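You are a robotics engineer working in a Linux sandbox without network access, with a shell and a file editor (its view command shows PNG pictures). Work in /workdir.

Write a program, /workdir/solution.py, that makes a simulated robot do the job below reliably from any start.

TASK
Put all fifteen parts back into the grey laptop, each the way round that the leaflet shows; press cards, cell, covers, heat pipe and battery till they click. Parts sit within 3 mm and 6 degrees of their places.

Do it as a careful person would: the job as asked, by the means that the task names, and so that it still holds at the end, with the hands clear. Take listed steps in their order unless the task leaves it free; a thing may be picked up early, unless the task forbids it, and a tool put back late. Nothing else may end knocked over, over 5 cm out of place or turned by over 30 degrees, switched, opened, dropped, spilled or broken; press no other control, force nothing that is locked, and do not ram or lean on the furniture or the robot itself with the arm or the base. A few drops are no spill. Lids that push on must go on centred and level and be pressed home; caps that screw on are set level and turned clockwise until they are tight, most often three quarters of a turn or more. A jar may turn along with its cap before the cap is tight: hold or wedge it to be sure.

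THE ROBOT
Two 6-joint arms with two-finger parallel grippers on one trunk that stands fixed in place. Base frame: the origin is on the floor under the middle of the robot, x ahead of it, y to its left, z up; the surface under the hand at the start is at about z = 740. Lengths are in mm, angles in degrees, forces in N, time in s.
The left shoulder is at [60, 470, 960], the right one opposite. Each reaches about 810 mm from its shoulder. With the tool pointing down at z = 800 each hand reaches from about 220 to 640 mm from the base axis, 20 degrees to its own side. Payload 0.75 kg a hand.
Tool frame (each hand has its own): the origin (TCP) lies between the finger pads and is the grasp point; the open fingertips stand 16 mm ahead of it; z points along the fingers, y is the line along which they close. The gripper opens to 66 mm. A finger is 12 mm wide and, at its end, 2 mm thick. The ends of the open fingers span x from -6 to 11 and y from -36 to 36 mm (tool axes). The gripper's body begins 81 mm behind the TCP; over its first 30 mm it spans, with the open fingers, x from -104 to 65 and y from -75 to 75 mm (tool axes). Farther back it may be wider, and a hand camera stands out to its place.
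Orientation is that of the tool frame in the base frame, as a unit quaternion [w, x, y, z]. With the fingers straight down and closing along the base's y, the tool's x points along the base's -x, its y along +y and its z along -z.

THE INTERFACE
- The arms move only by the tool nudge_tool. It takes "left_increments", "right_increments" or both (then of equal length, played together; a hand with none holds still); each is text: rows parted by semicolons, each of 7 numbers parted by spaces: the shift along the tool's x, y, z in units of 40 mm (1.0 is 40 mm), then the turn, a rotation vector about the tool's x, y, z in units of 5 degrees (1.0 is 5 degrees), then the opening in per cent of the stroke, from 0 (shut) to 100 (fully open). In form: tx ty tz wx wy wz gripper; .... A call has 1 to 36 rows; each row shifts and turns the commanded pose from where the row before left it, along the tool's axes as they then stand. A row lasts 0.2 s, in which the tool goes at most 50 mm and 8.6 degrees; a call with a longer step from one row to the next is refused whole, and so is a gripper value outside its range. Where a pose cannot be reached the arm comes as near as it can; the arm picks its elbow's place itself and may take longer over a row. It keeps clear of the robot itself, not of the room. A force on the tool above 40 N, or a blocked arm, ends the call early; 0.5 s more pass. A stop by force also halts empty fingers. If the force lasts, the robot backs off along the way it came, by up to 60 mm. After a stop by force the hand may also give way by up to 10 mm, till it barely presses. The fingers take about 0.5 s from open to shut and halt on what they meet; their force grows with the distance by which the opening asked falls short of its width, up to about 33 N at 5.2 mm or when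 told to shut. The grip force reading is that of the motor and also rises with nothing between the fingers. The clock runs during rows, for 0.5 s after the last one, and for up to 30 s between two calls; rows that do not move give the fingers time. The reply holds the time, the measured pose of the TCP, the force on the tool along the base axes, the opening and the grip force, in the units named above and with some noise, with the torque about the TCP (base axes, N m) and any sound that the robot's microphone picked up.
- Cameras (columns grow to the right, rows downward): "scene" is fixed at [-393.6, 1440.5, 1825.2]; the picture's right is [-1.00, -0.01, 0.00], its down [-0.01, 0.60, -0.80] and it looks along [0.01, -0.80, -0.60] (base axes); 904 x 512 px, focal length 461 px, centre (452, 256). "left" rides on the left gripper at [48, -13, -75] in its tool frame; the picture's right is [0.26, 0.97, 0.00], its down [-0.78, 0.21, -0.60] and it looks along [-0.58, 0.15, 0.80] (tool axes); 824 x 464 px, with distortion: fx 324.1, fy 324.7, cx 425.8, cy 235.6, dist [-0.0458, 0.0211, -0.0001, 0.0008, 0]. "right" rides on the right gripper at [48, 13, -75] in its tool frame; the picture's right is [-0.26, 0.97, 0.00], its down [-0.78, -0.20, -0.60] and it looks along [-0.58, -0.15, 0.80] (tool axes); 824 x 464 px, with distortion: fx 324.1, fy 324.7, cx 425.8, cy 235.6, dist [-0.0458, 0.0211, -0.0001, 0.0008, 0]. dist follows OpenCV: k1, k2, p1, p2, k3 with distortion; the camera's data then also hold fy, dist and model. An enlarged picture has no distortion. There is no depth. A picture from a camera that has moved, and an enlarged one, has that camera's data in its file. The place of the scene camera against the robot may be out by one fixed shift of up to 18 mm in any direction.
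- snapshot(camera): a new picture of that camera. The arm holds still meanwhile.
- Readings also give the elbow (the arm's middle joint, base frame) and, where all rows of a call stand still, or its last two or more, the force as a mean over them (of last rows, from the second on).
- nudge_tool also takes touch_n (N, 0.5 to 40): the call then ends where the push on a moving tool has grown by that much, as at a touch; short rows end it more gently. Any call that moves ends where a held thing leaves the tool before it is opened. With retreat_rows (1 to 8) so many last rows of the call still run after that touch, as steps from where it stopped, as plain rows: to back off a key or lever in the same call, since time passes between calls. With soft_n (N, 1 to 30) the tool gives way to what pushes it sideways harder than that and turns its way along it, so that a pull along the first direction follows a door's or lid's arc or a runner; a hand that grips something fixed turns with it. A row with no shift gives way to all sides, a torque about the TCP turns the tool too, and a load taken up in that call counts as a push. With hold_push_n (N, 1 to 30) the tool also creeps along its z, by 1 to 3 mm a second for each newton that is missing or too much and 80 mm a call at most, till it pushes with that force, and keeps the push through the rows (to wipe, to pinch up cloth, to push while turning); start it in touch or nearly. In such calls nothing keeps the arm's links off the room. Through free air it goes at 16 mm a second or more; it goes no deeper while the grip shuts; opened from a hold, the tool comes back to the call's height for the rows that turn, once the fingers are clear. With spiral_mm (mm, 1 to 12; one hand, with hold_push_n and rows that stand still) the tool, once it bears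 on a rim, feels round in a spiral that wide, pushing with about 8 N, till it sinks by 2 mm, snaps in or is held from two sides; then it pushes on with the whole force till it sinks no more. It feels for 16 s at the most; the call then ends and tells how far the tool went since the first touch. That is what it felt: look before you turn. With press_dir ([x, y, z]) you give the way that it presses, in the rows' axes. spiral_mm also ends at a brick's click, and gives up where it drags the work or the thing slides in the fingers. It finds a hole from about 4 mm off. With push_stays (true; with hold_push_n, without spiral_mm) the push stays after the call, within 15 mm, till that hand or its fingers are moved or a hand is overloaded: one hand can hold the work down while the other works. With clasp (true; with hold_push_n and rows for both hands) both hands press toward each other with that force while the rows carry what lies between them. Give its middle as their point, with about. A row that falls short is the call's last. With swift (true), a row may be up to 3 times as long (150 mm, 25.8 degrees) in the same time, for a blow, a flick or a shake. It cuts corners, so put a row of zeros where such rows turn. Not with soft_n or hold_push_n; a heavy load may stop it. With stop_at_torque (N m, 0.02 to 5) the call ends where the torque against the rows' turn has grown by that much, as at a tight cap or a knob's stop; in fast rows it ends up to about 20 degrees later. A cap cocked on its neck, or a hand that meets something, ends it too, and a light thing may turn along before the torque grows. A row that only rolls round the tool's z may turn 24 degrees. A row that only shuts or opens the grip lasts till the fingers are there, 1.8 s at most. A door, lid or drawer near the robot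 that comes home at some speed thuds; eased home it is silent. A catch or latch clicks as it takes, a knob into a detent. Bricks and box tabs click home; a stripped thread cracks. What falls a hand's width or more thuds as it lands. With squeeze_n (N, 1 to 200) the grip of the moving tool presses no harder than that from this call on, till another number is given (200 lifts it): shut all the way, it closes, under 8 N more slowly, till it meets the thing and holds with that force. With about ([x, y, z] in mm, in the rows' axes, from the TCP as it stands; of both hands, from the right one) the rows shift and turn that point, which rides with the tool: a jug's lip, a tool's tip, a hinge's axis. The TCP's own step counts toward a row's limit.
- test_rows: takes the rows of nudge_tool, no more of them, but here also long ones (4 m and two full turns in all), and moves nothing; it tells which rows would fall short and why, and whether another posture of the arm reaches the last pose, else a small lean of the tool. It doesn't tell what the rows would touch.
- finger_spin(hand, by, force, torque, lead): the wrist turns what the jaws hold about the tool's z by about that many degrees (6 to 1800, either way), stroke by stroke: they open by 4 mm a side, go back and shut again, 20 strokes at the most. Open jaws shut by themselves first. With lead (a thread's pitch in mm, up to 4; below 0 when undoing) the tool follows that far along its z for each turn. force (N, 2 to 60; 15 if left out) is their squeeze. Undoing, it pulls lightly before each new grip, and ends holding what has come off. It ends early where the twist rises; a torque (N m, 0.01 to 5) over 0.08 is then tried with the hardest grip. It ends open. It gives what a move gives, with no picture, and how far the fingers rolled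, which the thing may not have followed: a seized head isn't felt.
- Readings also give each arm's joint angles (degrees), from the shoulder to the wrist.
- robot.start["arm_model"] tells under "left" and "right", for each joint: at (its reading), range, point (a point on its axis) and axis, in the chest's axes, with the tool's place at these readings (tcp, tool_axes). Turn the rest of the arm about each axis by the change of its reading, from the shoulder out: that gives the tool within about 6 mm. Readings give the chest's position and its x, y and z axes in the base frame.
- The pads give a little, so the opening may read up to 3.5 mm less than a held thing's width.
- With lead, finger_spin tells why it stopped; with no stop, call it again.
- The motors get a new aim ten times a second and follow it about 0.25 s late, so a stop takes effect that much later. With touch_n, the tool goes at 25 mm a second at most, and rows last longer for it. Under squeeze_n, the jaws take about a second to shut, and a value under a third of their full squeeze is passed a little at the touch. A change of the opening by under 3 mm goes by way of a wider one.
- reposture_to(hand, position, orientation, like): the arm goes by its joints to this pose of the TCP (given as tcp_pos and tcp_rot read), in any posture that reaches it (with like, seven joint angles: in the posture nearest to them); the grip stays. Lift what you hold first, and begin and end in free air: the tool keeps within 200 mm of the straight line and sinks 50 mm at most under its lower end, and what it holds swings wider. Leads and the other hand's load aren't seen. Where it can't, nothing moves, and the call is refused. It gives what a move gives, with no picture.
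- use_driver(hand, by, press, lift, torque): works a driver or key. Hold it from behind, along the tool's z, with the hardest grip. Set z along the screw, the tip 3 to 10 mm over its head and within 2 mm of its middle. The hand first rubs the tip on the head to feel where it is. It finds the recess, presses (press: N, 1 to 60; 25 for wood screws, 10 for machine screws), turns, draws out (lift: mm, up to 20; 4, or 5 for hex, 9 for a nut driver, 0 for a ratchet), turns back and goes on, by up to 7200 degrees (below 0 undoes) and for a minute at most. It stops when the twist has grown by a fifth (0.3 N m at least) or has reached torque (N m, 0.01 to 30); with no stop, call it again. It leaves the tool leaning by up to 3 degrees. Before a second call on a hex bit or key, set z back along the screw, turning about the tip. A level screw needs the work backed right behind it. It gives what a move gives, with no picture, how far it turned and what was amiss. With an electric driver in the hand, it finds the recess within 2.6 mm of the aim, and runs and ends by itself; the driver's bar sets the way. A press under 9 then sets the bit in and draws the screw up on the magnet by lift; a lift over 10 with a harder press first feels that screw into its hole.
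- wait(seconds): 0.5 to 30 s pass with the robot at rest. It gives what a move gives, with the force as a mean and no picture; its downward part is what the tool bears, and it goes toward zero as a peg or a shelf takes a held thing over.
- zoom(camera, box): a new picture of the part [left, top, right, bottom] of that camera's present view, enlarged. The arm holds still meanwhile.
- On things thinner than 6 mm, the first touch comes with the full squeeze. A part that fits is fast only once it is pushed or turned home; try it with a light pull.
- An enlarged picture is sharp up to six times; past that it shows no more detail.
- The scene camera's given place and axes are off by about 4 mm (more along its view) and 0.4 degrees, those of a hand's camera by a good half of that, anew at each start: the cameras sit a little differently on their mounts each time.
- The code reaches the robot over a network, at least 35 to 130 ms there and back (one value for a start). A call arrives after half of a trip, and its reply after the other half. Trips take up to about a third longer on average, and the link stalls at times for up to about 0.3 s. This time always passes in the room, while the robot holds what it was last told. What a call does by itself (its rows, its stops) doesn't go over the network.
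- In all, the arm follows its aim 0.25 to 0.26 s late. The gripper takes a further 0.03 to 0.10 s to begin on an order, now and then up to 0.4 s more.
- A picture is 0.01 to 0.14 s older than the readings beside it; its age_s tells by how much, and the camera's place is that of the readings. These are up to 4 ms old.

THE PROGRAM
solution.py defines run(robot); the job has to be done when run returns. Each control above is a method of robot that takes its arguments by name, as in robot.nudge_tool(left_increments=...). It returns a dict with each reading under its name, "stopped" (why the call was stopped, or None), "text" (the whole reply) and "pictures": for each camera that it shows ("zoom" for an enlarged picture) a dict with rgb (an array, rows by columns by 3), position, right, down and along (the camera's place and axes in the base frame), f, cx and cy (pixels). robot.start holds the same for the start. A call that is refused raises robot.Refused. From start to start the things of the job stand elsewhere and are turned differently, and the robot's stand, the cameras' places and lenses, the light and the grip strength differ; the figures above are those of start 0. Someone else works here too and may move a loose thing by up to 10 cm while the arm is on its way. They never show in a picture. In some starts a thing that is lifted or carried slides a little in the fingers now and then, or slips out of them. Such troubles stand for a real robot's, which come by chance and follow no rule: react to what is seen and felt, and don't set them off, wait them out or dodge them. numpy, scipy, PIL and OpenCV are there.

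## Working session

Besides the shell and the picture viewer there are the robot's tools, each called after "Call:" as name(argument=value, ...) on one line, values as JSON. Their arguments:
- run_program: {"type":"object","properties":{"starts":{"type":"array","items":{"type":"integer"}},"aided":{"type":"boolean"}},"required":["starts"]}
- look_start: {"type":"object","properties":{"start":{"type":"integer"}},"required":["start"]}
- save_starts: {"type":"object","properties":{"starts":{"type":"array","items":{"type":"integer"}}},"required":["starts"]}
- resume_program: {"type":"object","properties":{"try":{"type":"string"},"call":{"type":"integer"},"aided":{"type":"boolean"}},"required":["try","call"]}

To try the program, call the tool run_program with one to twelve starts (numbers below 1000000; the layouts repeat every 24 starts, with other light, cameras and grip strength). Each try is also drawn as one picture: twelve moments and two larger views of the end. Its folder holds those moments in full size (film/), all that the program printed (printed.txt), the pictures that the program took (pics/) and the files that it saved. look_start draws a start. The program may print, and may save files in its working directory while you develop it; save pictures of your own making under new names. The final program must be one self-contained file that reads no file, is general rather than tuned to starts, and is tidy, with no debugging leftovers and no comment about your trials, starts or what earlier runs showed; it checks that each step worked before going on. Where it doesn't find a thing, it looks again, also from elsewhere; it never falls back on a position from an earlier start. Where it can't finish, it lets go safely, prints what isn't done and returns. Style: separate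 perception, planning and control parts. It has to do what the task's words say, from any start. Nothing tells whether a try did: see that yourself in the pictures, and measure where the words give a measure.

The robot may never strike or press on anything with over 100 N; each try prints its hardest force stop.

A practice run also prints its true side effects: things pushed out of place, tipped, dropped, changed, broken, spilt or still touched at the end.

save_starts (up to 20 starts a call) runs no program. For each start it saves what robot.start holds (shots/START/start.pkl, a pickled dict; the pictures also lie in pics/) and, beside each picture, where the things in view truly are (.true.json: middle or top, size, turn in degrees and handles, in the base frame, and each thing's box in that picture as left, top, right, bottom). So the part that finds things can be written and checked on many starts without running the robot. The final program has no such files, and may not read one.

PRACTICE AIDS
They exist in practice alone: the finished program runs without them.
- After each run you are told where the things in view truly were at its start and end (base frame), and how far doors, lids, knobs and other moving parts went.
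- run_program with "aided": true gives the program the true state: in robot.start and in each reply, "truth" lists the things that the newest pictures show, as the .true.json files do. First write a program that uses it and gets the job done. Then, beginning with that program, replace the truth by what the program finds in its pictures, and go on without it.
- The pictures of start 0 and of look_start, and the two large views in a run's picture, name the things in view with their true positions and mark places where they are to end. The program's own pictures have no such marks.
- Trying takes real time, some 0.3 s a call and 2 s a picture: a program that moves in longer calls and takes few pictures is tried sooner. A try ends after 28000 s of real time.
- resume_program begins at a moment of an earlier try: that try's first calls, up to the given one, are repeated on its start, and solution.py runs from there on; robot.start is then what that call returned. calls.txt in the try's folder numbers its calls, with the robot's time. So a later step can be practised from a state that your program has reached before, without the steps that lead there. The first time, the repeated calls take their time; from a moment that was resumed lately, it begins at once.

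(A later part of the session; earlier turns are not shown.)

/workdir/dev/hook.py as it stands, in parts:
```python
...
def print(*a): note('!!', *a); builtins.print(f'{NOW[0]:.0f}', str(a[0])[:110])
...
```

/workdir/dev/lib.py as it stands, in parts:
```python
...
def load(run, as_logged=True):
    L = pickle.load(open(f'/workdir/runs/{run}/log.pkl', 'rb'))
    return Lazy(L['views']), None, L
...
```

```bash
cd /workdir; cat > /tmp/g2.py <<'E'
import pickle,numpy as np
np.set_printoptions(suppress=True,precision=2,linewidth=220)
R=pickle.load(open('/tmp/gain.pkl','rb')); g=np.geomspace(0.4,1.6,37)
def old(e): return e[g>=0.69].min()
for pen in (None,0.1,0.2,0.3):
    f=old if pen is None else (lambda e:(e+pen*np.log(0.7/g).clip(0)).min())
    print('pen',pen)
    for n in dict.fromkeys(r[2] for r in R):
        t=sorted(r[4]-f(r[5]) for r in R if r[2]==n and r[3]<16); x=sorted((r[4]-f(r[5]) for r in R if r[2]==n and r[3]>=16),reverse=True)
        best={}
        for r in R:
            if r[2]==n and r[3]<16: key=(r[0],r[6][1]>0 if n!='memory module' else r[6][1]>-290); best[key]=max(best.get(key,0),r[4]-f(r[5]))
        print(f'  {n:14}','worst best',np.array(sorted(best.values())[:4]),'false',np.array(x[:6]))
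f=lambda e:(e+0.2*np.log(0.7/g).clip(0)).min()
for r in R:
    if r[3]>=16 and r[4]-f(r[5])>0.52: print(r[:3],round(r[3]),round(r[4],2),round(old(r[5]),2),round(f(r[5]),2),r[6])
E
python /tmp/g2.py
```

```text
pen None
  speaker        worst best [0.48 0.84 0.85 0.88] false [0.91 0.9  0.56 0.55 0.53 0.53]
  fan            worst best [0.81 0.82 0.82 0.84] false [0.26 0.25 0.24 0.21 0.19 0.18]
  memory module  worst best [0.07 0.85 0.86 0.87] false [0.54 0.48 0.45 0.44 0.4  0.4 ]
  clock cell     worst best [0.77 0.85 0.91 0.92] false [0.79 0.77 0.75 0.73 0.72 0.7 ]
  drive card     worst best [0.68 0.71 0.79 0.79] false [0.62 0.6  0.52 0.5  0.49 0.46]
  heat spreader  worst best [0.73 0.74 0.8  0.85] false [0.45 0.44 0.42 0.39 0.39 0.38]
  battery        worst best [0.55 0.65 0.66 0.67] false [0.89 0.69 0.47 0.47 0.42 0.41]
  port board     worst best [0.79 0.81 0.83 0.84] false []
  wireless card  worst best [0.72 0.84 0.86 0.87] false [0.95 0.95 0.92 0.89 0.85 0.85]
  shield         worst best [0.96 0.96 0.97 0.98] false [0.9  0.9  0.55 0.54 0.52 0.52]
  touchpad       worst best [0.79 0.8  0.81 0.82] false [0.43 0.43 0.34 0.32 0.32 0.31]
  heat pipe      worst best [0.73 0.77 0.88] false [0.46 0.42 0.42 0.41 0.4  0.36]
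pen 0.1
  speaker        worst best [0.67 0.84 0.85 0.88] false [0.91 0.9  0.56 0.55 0.53 0.53]
  fan            worst best [0.81 0.82 0.82 0.84] false [0.26 0.25 0.24 0.21 0.19 0.18]
  memory module  worst best [0.07 0.85 0.86 0.87] false [0.54 0.48 0.45 0.44 0.4  0.4 ]
  clock cell     worst best [0.77 0.85 0.91 0.93] false [0.79 0.79 0.77 0.77 0.76 0.75]
  drive card     worst best [0.68 0.71 0.79 0.79] false [0.62 0.62 0.6  0.5  0.49 0.46]
  heat spreader  worst best [0.73 0.74 0.8  0.85] false [0.45 0.44 0.42 0.39 0.39 0.38]
  battery        worst best [0.55 0.65 0.66 0.67] false [0.89 0.69 0.47 0.47 0.42 0.41]
  port board     worst best [0.79 0.81 0.83 0.84] false []
  wireless card  worst best [0.72 0.84 0.86 0.87] false [0.95 0.95 0.92 0.89 0.85 0.85]
  shield         worst best [0.96 0.96 0.97 0.98] false [0.9  0.9  0.55 0.54 0.54 0.53]
  touchpad       worst best [0.79 0.8  0.81 0.82] false [0.43 0.43 0.34 0.32 0.32 0.31]
  heat pipe      worst best [0.73 0.77 0.88] false [0.46 0.42 0.42 0.41 0.4  0.36]
pen 0.2
  speaker        worst best [0.64 0.84 0.85 0.88] false [0.91 0.9  0.56 0.55 0.53 0.53]
  fan            worst best [0.81 0.82 0.82 0.84] false [0.26 0.25 0.24 0.21 0.19 0.18]
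  memory module  worst best [0.07 0.85 0.86 0.87] false [0.54 0.48 0.45 0.44 0.4  0.4 ]
  clock cell     worst best [0.77 0.85 0.91 0.93] false [0.79 0.78 0.77 0.76 0.76 0.75]
  drive card     worst best [0.68 0.71 0.79 0.79] false [0.62 0.6  0.6  0.5  0.49 0.46]
  heat spreader  worst best [0.73 0.74 0.8  0.85] false [0.45 0.44 0.42 0.39 0.39 0.38]
  battery        worst best [0.55 0.65 0.66 0.67] false [0.89 0.69 0.47 0.47 0.42 0.41]
  port board     worst best [0.79 0.81 0.83 0.84] false []
  wireless card  worst best [0.72 0.84 0.86 0.87] false [0.95 0.95 0.92 0.89 0.85 0.85]
  shield         worst best [0.96 0.96 0.97 0.98] false [0.9  0.9  0.55 0.54 0.52 0.52]
  touchpad       worst best [0.79 0.8  0.81 0.82] false [0.43 0.43 0.34 0.32 0.32 0.31]
  heat pipe      worst best [0.73 0.77 0.88] false [0.46 0.42 0.42 0.41 0.4  0.36]
pen 0.3
  speaker        worst best [0.61 0.84 0.85 0.88] false [0.91 0.9  0.56 0.55 0.53 0.53]
  fan            worst best [0.81 0.82 0.82 0.84] false [0.26 0.25 0.24 0.21 0.19 0.18]
  memory module  worst best [0.07 0.85 0.86 0.87] false [0.54 0.48 0.45 0.44 0.4  0.4 ]
  clock cell     worst best [0.77 0.85 0.91 0.93] false [0.79 0.77 0.77 0.76 0.75 0.75]
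  drive card     worst best [0.68 0.71 0.79 0.79] false [0.62 0.6  0.58 0.5  0.49 0.46]
  heat spreader  worst best [0.73 0.74 0.8  0.85] false [0.45 0.44 0.42 0.39 0.39 0.38]
  battery        worst best [0.55 0.65 0.66 0.67] false [0.89 0.69 0.47 0.47 0.42 0.41]
  port board     worst best [0.79 0.81 0.83 0.84] false []
  wireless card  worst best [0.72 0.84 0.86 0.87] false [0.95 0.95 0.92 0.89 0.85 0.85]
  shield         worst best [0.96 0.96 0.97 0.98] false [0.9  0.9  0.55 0.54 0.52 0.52]
  touchpad       worst best [0.79 0.8  0.81 0.82] false [0.43 0.43 0.34 0.32 0.32 0.31]
  heat pipe      worst best [0.73 0.77 0.88] false [0.46 0.42 0.42 0.41 0.4  0.36]
('017_start26', 5, 'clock cell') 685 0.55 0.02 0.02 [ 632.82 -417.18  745.89]
('017_start26', 5, 'clock cell') 685 0.64 0.02 0.02 [ 646.65 -416.35  745.05]
('017_start26', 6, 'clock cell') 681 0.6 0.02 0.02 [ 628.22 -413.2   745.86]
('017_start26', 7, 'clock cell') 673 0.56 0.03 0.03 [ 648.3  -404.74  746.56]
('017_start26', 12, 'clock cell') 300 0.75 0.12 0.04 [868.27 127.87 747.05]
('017_start26', 12, 'clock cell') 341 0.82 0.14 0.04 [856.32  40.26 746.72]
('017_start28', 5, 'clock cell') 709 0.72 0.03 0.03 [ 745.04 -332.18  747.48]
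('017_start28', 7, 'clock cell') 705 0.57 0.03 0.03 [ 745.75 -327.71  747.95]
('017_start28', 12, 'wireless card') 298 0.78 0.48 0.2 [918.13 181.2  750.01]
('017_start28', 12, 'clock cell') 305 0.74 0.08 0.03 [932.88 268.75 745.68]
('017_start28', 12, 'clock cell') 336 0.79 0.09 0.03 [921.75 180.07 747.42]
('017_start28', 13, 'clock cell') 283 0.79 0.06 0.03 [905.67 260.36 746.73]
('017_start28', 13, 'clock cell') 391 0.57 0.05 0.03 [334.23 132.12 746.53]
('017_start28', 14, 'wireless card') 241 0.75 0.07 0.07 [406.15 302.11 745.34]
('017_start28', 14, 'wireless card') 242 0.65 0.08 0.08 [407.05 336.5  752.56]
('017_start29', 5, 'wireless card') 484 0.75 0.17 0.14 [ 932.46 -140.21  752.42]
('017_start29', 5, 'clock cell') 535 0.7 0.05 0.05 [ 932.64 -140.6   749.62]
('017_start29', 5, 'clock cell') 657 0.61 0.03 0.03 [ 654.78 -361.66  748.78]
('017_start29', 12, 'drive card') 26 0.72 0.1 0.1 [547.66 392.31 750.89]
('017_start29', 13, 'clock cell') 158 0.77 0.02 0.02 [468.93 247.36 740.26]
('017_start29', 14, 'speaker') 213 0.66 0.11 0.11 [555.05 380.42 748.83]
('017_start29', 14, 'wireless card') 262 0.77 0.13 0.13 [363.86 288.12 747.77]
('017_start29', 14, 'wireless card') 260 0.63 0.09 0.09 [374.15 317.52 756.11]
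('017_start29', 14, 'clock cell') 158 0.64 0.02 0.02 [470.11 245.3  745.5 ]
('017_start29', 14, 'clock cell') 256 0.6 0.02 0.02 [363.7  295.02 745.98]
('017_start36', 5, 'wireless card') 487 0.77 0.2 0.17 [918.93  -5.66 751.17]
('017_start36', 5, 'clock cell') 698 0.56 0.02 0.02 [ 641.15 -303.63  747.76]
('017_start36', 5, 'clock cell') 533 0.74 0.05 0.05 [916.96  -7.36 750.19]
('017_start36', 6, 'clock cell') 612 0.53 0.01 0.01 [ 240.8  -130.59  746.15]
('017_start36', 7, 'clock cell') 697 0.58 0.03 0.03 [ 660.37 -300.52  747.11]
('017_start36', 12, 'wireless card') 254 0.72 0.36 0.14 [802.45 241.61 751.17]
('017_start36', 12, 'clock cell') 284 0.7 0.04 0.03 [806.37 244.68 745.69]
('017_start36', 13, 'wireless card') 180 0.7 0.15 0.15 [492.41 490.53 752.09]
('017_start37', 5, 'clock cell') 655 0.65 0.04 0.04 [ 670.23 -216.11  745.46]
('017_start37', 5, 'clock cell') 750 0.55 0.01 0.01 [ 667.1  -311.44  745.17]
('017_start37', 5, 'clock cell') 525 0.58 0.05 0.05 [950.5   45.35 746.52]
('017_start37', 7, 'clock cell') 749 0.57 0.01 0.01 [ 667.33 -310.4   744.94]
('017_start37', 7, 'clock cell') 653 0.57 0.04 0.04 [ 671.05 -214.29  746.78]
('017_start37', 7, 'shield') 26 0.93 0.04 0.04 [ 436.36 -128.8   745.23]
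('017_start37', 12, 'clock cell') 333 0.75 0.26 0.11 [860.42 229.04 746.88]
('017_start37', 13, 'clock cell') 155 0.79 0.02 0.02 [445.23 415.19 741.05]
('017_start37', 14, 'wireless card') 304 0.67 0.08 0.08 [327.21 507.28 741.77]
('017_start38', 5, 'wireless card') 999 0.78 0.14 0.14 [ 897.86 -226.55  748.7 ]
('017_start38', 5, 'wireless card') 999 0.78 0.15 0.15 [ 913.13 -138.11  747.82]
('017_start38', 5, 'clock cell') 526 0.75 0.03 0.03 [ 912.17 -141.5   745.58]
('017_start38', 5, 'clock cell') 494 0.68 0.25 0.07 [ 775.25 -176.06  746.38]
('017_start38', 5, 'clock cell') 594 0.68 0.05 0.05 [ 902.04 -228.82  749.83]
('017_start38', 6, 'clock cell') 677 0.68 0.02 0.02 [ 641.95 -386.05  747.18]
('017_start38', 6, 'clock cell') 678 0.64 0.02 0.02 [ 662.79 -385.6   745.81]
('017_start38', 12, 'wireless card') 999 0.89 0.04 0.04 [608.74 236.83 750.35]
('017_start38', 13, 'wireless card') 999 0.88 0.03 0.03 [610.71 235.28 751.43]
('017_start38', 13, 'wireless card') 999 0.68 0.08 0.08 [338.77 193.18 751.27]
('017_start38', 13, 'wireless card') 999 0.65 0.1 0.1 [334.64 224.47 743.06]
('017_start38', 13, 'clock cell') 68 0.56 0.03 0.03 [662.56 244.97 745.45]
('017_start38', 14, 'clock cell') 132 0.66 0.01 0.01 [540.29 400.8  747.44]
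('017_start40', 5, 'wireless card') 999 0.7 0.42 0.17 [ 749.54 -173.04  748.99]
('017_start40', 5, 'clock cell') 574 0.58 0.05 0.05 [ 609.13 -226.47  743.9 ]
('017_start40', 6, 'clock cell') 682 0.71 0.43 0.15 [ 345.07 -324.86  746.09]
('017_start40', 6, 'clock cell') 697 0.72 0.43 0.13 [ 344.35 -340.2   745.89]
('017_start40', 7, 'clock cell') 650 0.69 0.02 0.02 [ 501.37 -311.6   746.74]
('017_start40', 12, 'wireless card') 999 0.98 0.03 0.03 [507.55 271.6  755.88]
('017_start40', 12, 'clock cell') 423 0.73 0.21 0.06 [729.06 -22.42 745.56]
('017_start40', 13, 'wireless card') 999 0.95 0.04 0.04 [507.68 272.04 750.57]
('017_start40', 13, 'wireless card') 999 0.77 0.12 0.12 [261.68 265.71 739.84]
('017_start40', 13, 'wireless card') 999 0.68 0.13 0.13 [267.61 271.82 749.29]
('017_start40', 14, 'wireless card') 999 0.8 0.13 0.13 [262.65 262.32 743.75]
('017_start40', 14, 'wireless card') 999 0.7 0.12 0.12 [260.62 295.98 742.28]
('017_start40', 14, 'wireless card') 999 0.68 0.13 0.13 [266.58 292.79 747.55]
('017_start40', 15, 'clock cell') 120 0.68 0.02 0.02 [433.34 432.85 748.4 ]
('017_start40', 15, 'clock cell') 94 0.55 0.01 0.01 [435.63 399.17 748.54]
('017_start40', 16, 'clock cell') 120 0.6 0.01 0.01 [433.14 432.18 747.2 ]
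('017_start40', 17, 'wireless card') 999 0.72 0.11 0.11 [270.1  298.16 757.56]
('017_start40', 17, 'clock cell') 122 0.66 0.01 0.01 [434.15 435.84 747.22]
('017_start40', 19, 'wireless card') 999 0.94 0.05 0.05 [507.43 272.   754.73]
('017_start40', 19, 'wireless card') 999 0.63 0.1 0.1 [500.34 270.01 736.89]
('017_start40', 19, 'clock cell') 66 0.63 0.01 0.01 [507.11 271.68 745.82]
('017_start40', 22, 'wireless card') 999 0.98 0.03 0.03 [509.29 270.18 756.25]
('017_start40', 22, 'wireless card') 999 0.72 0.12 0.12 [263.42 266.3  745.19]
('017_start40', 22, 'clock cell') 65 0.63 0.02 0.02 [510.03 272.71 748.31]
('017_start40', 24, 'wireless card') 999 0.67 0.12 0.12 [270.55 263.88 753.22]
('017_start40', 24, 'wireless card') 999 0.66 0.13 0.13 [270.84 294.81 761.47]
('017_start40', 24, 'clock cell') 249 0.56 0.01 0.01 [269.26 263.59 748.71]
('017_start40', 25, 'clock cell') 317 0.61 0.34 0.09 [267.82 129.47 744.79]
('017_start40', 26, 'clock cell') 352 0.62 0.23 0.08 [741.71  75.51 746.6 ]
('017_start40', 26, 'clock cell') 374 0.56 0.03 0.03 [803.56 109.41 746.79]
('017_start40', 27, 'clock cell') 168 0.57 0.02 0.02 [493.32 171.04 746.36]
('017_start40', 29, 'wireless card') 999 0.76 0.36 0.2 [867.54 -88.49 759.75]
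('017_start40', 29, 'wireless card') 999 0.73 0.16 0.15 [896.71 -22.53 742.02]
('017_start40', 29, 'clock cell') 571 0.62 0.11 0.05 [878.97 -95.45 746.97]
('017_start40', 29, 'clock cell') 541 0.6 0.36 0.08 [ 733.58 -153.48  746.29]
('017_start40', 29, 'clock cell') 463 0.63 0.03 0.03 [824.7    1.7  747.28]
('017_start40', 29, 'shield') 674 0.56 0.01 0.01 [814.51  -1.49 748.36]
('017_start40', 31, 'speaker') 132 0.7 0.17 0.17 [ 339.57 -253.2   731.69]
('017_start40', 31, 'clock cell') 611 0.63 0.02 0.02 [ 343.   -250.88  744.25]
('017_start40', 31, 'clock cell') 417 0.62 0.03 0.03 [337.21 -42.6  747.04]
('017_start40', 32, 'clock cell') 552 0.6 0.01 0.01 [ 679.03 -187.01  749.11]
('017_start40', 32, 'clock cell') 476 0.57 0.02 0.02 [ 679.64 -105.55  748.88]
('017_start40', 36, 'clock cell') 709 0.68 0.02 0.02 [ 348.48 -352.57  742.66]
('017_start40', 37, 'clock cell') 725 0.6 0.02 0.02 [ 341.48 -367.42  746.57]
('017_start40', 37, 'shield') 27 0.92 0.02 0.02 [ 261.32 -416.46  749.48]
('017_start41', 5, 'clock cell') 622 0.61 0.03 0.03 [ 591.71 -397.55  745.83]
('017_start41', 6, 'clock cell') 737 0.54 0.02 0.02 [ 536.86 -513.61  744.71]
('017_start41', 12, 'clock cell') 278 0.74 0.33 0.08 [814.55 129.52 746.07]
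('017_start41', 12, 'clock cell') 302 0.78 0.4 0.1 [795.03  41.76 746.19]
('017_start41', 13, 'wireless card') 259 0.75 0.15 0.15 [330.56 297.7  745.57]
('017_start41', 13, 'wireless card') 273 0.82 0.14 0.14 [338.61 332.6  742.04]
('017_start41', 13, 'wireless card') 257 0.74 0.16 0.16 [336.66 302.12 752.18]
('017_start41', 14, 'speaker') 127 0.7 0.18 0.18 [492.26 310.71 745.13]
('017_start41', 14, 'wireless card') 256 0.7 0.14 0.14 [336.03 300.41 758.84]
('017_start41', 14, 'wireless card') 268 0.8 0.18 0.18 [328.37 310.78 743.95]
('017_start41', 14, 'wireless card') 270 0.71 0.15 0.15 [337.35 326.1  744.84]
('017_start42', 5, 'clock cell') 620 0.58 0.04 0.04 [ 711.33 -203.39  745.33]
('017_start42', 5, 'clock cell') 504 0.66 0.04 0.04 [802.52 -25.83 749.97]
('017_start42', 5, 'clock cell') 663 0.65 0.01 0.01 [ 495.64 -281.26  746.75]
('017_start42', 6, 'clock cell') 684 0.66 0.18 0.06 [ 341.57 -282.27  746.36]
('017_start42', 7, 'memory module') 19 0.67 0.13 0.13 [ 338.81 -321.72  741.  ]
('017_start42', 7, 'clock cell') 662 0.54 0.01 0.01 [ 513.71 -280.22  746.48]
('017_start42', 7, 'clock cell') 660 0.63 0.02 0.02 [ 492.72 -278.02  745.44]
('017_start42', 7, 'shield') 125 0.56 0.04 0.04 [ 178.57 -296.79  741.63]
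('017_start42', 12, 'clock cell') 389 0.82 0.03 0.03 [845.97 192.61 748.17]
('017_start42', 13, 'wireless card') 226 0.68 0.15 0.15 [274.54 345.67 754.9 ]
('017_start42', 13, 'battery') 24 0.93 0.04 0.04 [301.4  422.84 765.79]
('017_start42', 14, 'speaker') 72 0.67 0.11 0.11 [461.45 466.28 746.33]
('017_start42', 14, 'wireless card') 232 0.62 0.08 0.08 [273.6  372.13 743.74]
('017_start42', 14, 'clock cell') 113 0.57 0.02 0.02 [459.37 485.27 748.39]
('017_start42', 14, 'shield') 871 0.56 0.02 0.02 [195.71 492.54 747.65]
('017_start42', 14, 'battery') 25 0.78 0.09 0.09 [300.65 429.41 769.56]
('017_start45', 5, 'wireless card') 519 0.76 0.41 0.21 [928.52 -17.92 750.65]
('017_start45', 5, 'clock cell') 711 0.6 0.02 0.02 [ 574.26 -255.23  747.36]
('017_start45', 5, 'clock cell') 580 0.72 0.18 0.08 [926.03 -20.36 750.33]
('017_start45', 6, 'clock cell') 711 0.61 0.02 0.02 [ 589.   -256.16  748.56]
('017_start45', 12, 'clock cell') 297 0.61 0.16 0.08 [781.45 224.37 747.21]
('017_start45', 12, 'clock cell') 371 0.67 0.04 0.04 [913.66 266.92 749.15]
('017_start45', 13, 'wireless card') 236 0.7 0.17 0.17 [379.94 350.13 743.03]
('017_start45', 13, 'clock cell') 243 0.67 0.02 0.02 [386.67 328.46 746.51]
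('017_start45', 14, 'speaker') 104 0.68 0.15 0.15 [515.39 517.07 743.78]
('017_start45', 14, 'wireless card') 233 0.67 0.13 0.13 [386.89 331.28 754.96]
('017_start45', 14, 'wireless card') 232 0.61 0.07 0.07 [387.56 333.53 747.25]
('017_start45', 14, 'wireless card') 232 0.69 0.12 0.12 [384.25 350.36 750.12]
('017_start46', 5, 'clock cell') 683 0.56 0.04 0.04 [ 685.86 -370.44  744.89]
('017_start46', 5, 'clock cell') 537 0.6 0.05 0.05 [ 784.67 -172.29  750.21]
('017_start46', 5, 'clock cell') 657 0.55 0.0 0.0 [ 518.57 -366.89  745.23]
('017_start46', 6, 'speaker') 767 0.95 0.05 0.05 [ 489.07 -488.29  737.66]
('017_start46', 6, 'wireless card') 560 0.72 0.04 0.04 [ 193.25 -235.67  752.  ]
('017_start46', 6, 'clock cell') 690 0.71 0.28 0.13 [ 365.   -383.83  745.51]
('017_start46', 7, 'speaker') 764 0.95 0.04 0.04 [ 489.07 -485.21  743.79]
('017_start46', 7, 'clock cell') 653 0.61 0.01 0.01 [ 519.18 -362.86  746.49]
('017_start46', 12, 'clock cell') 297 0.65 0.06 0.05 [748.2  109.89 746.85]
('017_start46', 13, 'clock cell') 154 0.55 0.02 0.02 [366.36 241.25 745.81]
('017_start46', 14, 'speaker') 172 0.66 0.14 0.14 [451.   372.97 742.99]
('017_start46', 14, 'wireless card') 297 0.81 0.1 0.1 [215.4  215.42 742.35]
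('017_start46', 14, 'wireless card') 292 0.71 0.17 0.17 [220.73 248.22 746.54]
('017_start46', 14, 'wireless card') 294 0.67 0.16 0.13 [217.87 225.13 752.84]
('017_start46', 14, 'clock cell') 298 0.63 0.02 0.02 [223.05 216.82 747.11]
('017_start47', 5, 'clock cell') 666 0.56 0.02 0.02 [ 750.89 -314.97  745.54]
('017_start47', 5, 'clock cell') 627 0.62 0.03 0.03 [ 616.26 -290.49  745.64]
('017_start47', 5, 'drive card') 620 0.88 0.28 0.28 [974.47 -41.02 750.8 ]
('017_start47', 7, 'clock cell') 688 0.62 0.01 0.01 [ 462.45 -333.46  745.81]
('017_start47', 12, 'wireless card') 262 0.74 0.38 0.15 [858.82 168.02 749.48]
('017_start47', 12, 'wireless card') 330 0.71 0.19 0.19 [932.42 172.45 747.2 ]
('017_start47', 12, 'clock cell') 295 0.74 0.05 0.05 [861.48 171.11 745.36]
('017_start47', 14, 'wireless card') 280 0.75 0.11 0.11 [341.19 314.47 750.52]
('017_start47', 14, 'wireless card') 286 0.74 0.07 0.07 [340.25 341.1  747.1 ]
('017_start47', 14, 'wireless card') 277 0.78 0.07 0.07 [344.58 319.04 751.43]
('017_start47', 14, 'wireless card') 296 0.73 0.15 0.15 [330.77 342.55 735.67]
('017_start47', 14, 'clock cell') 277 0.53 0.01 0.01 [340.79 312.28 747.14]
('017_start47', 14, 'drive card') 207 0.82 0.3 0.22 [754.61 431.82 767.61]
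```

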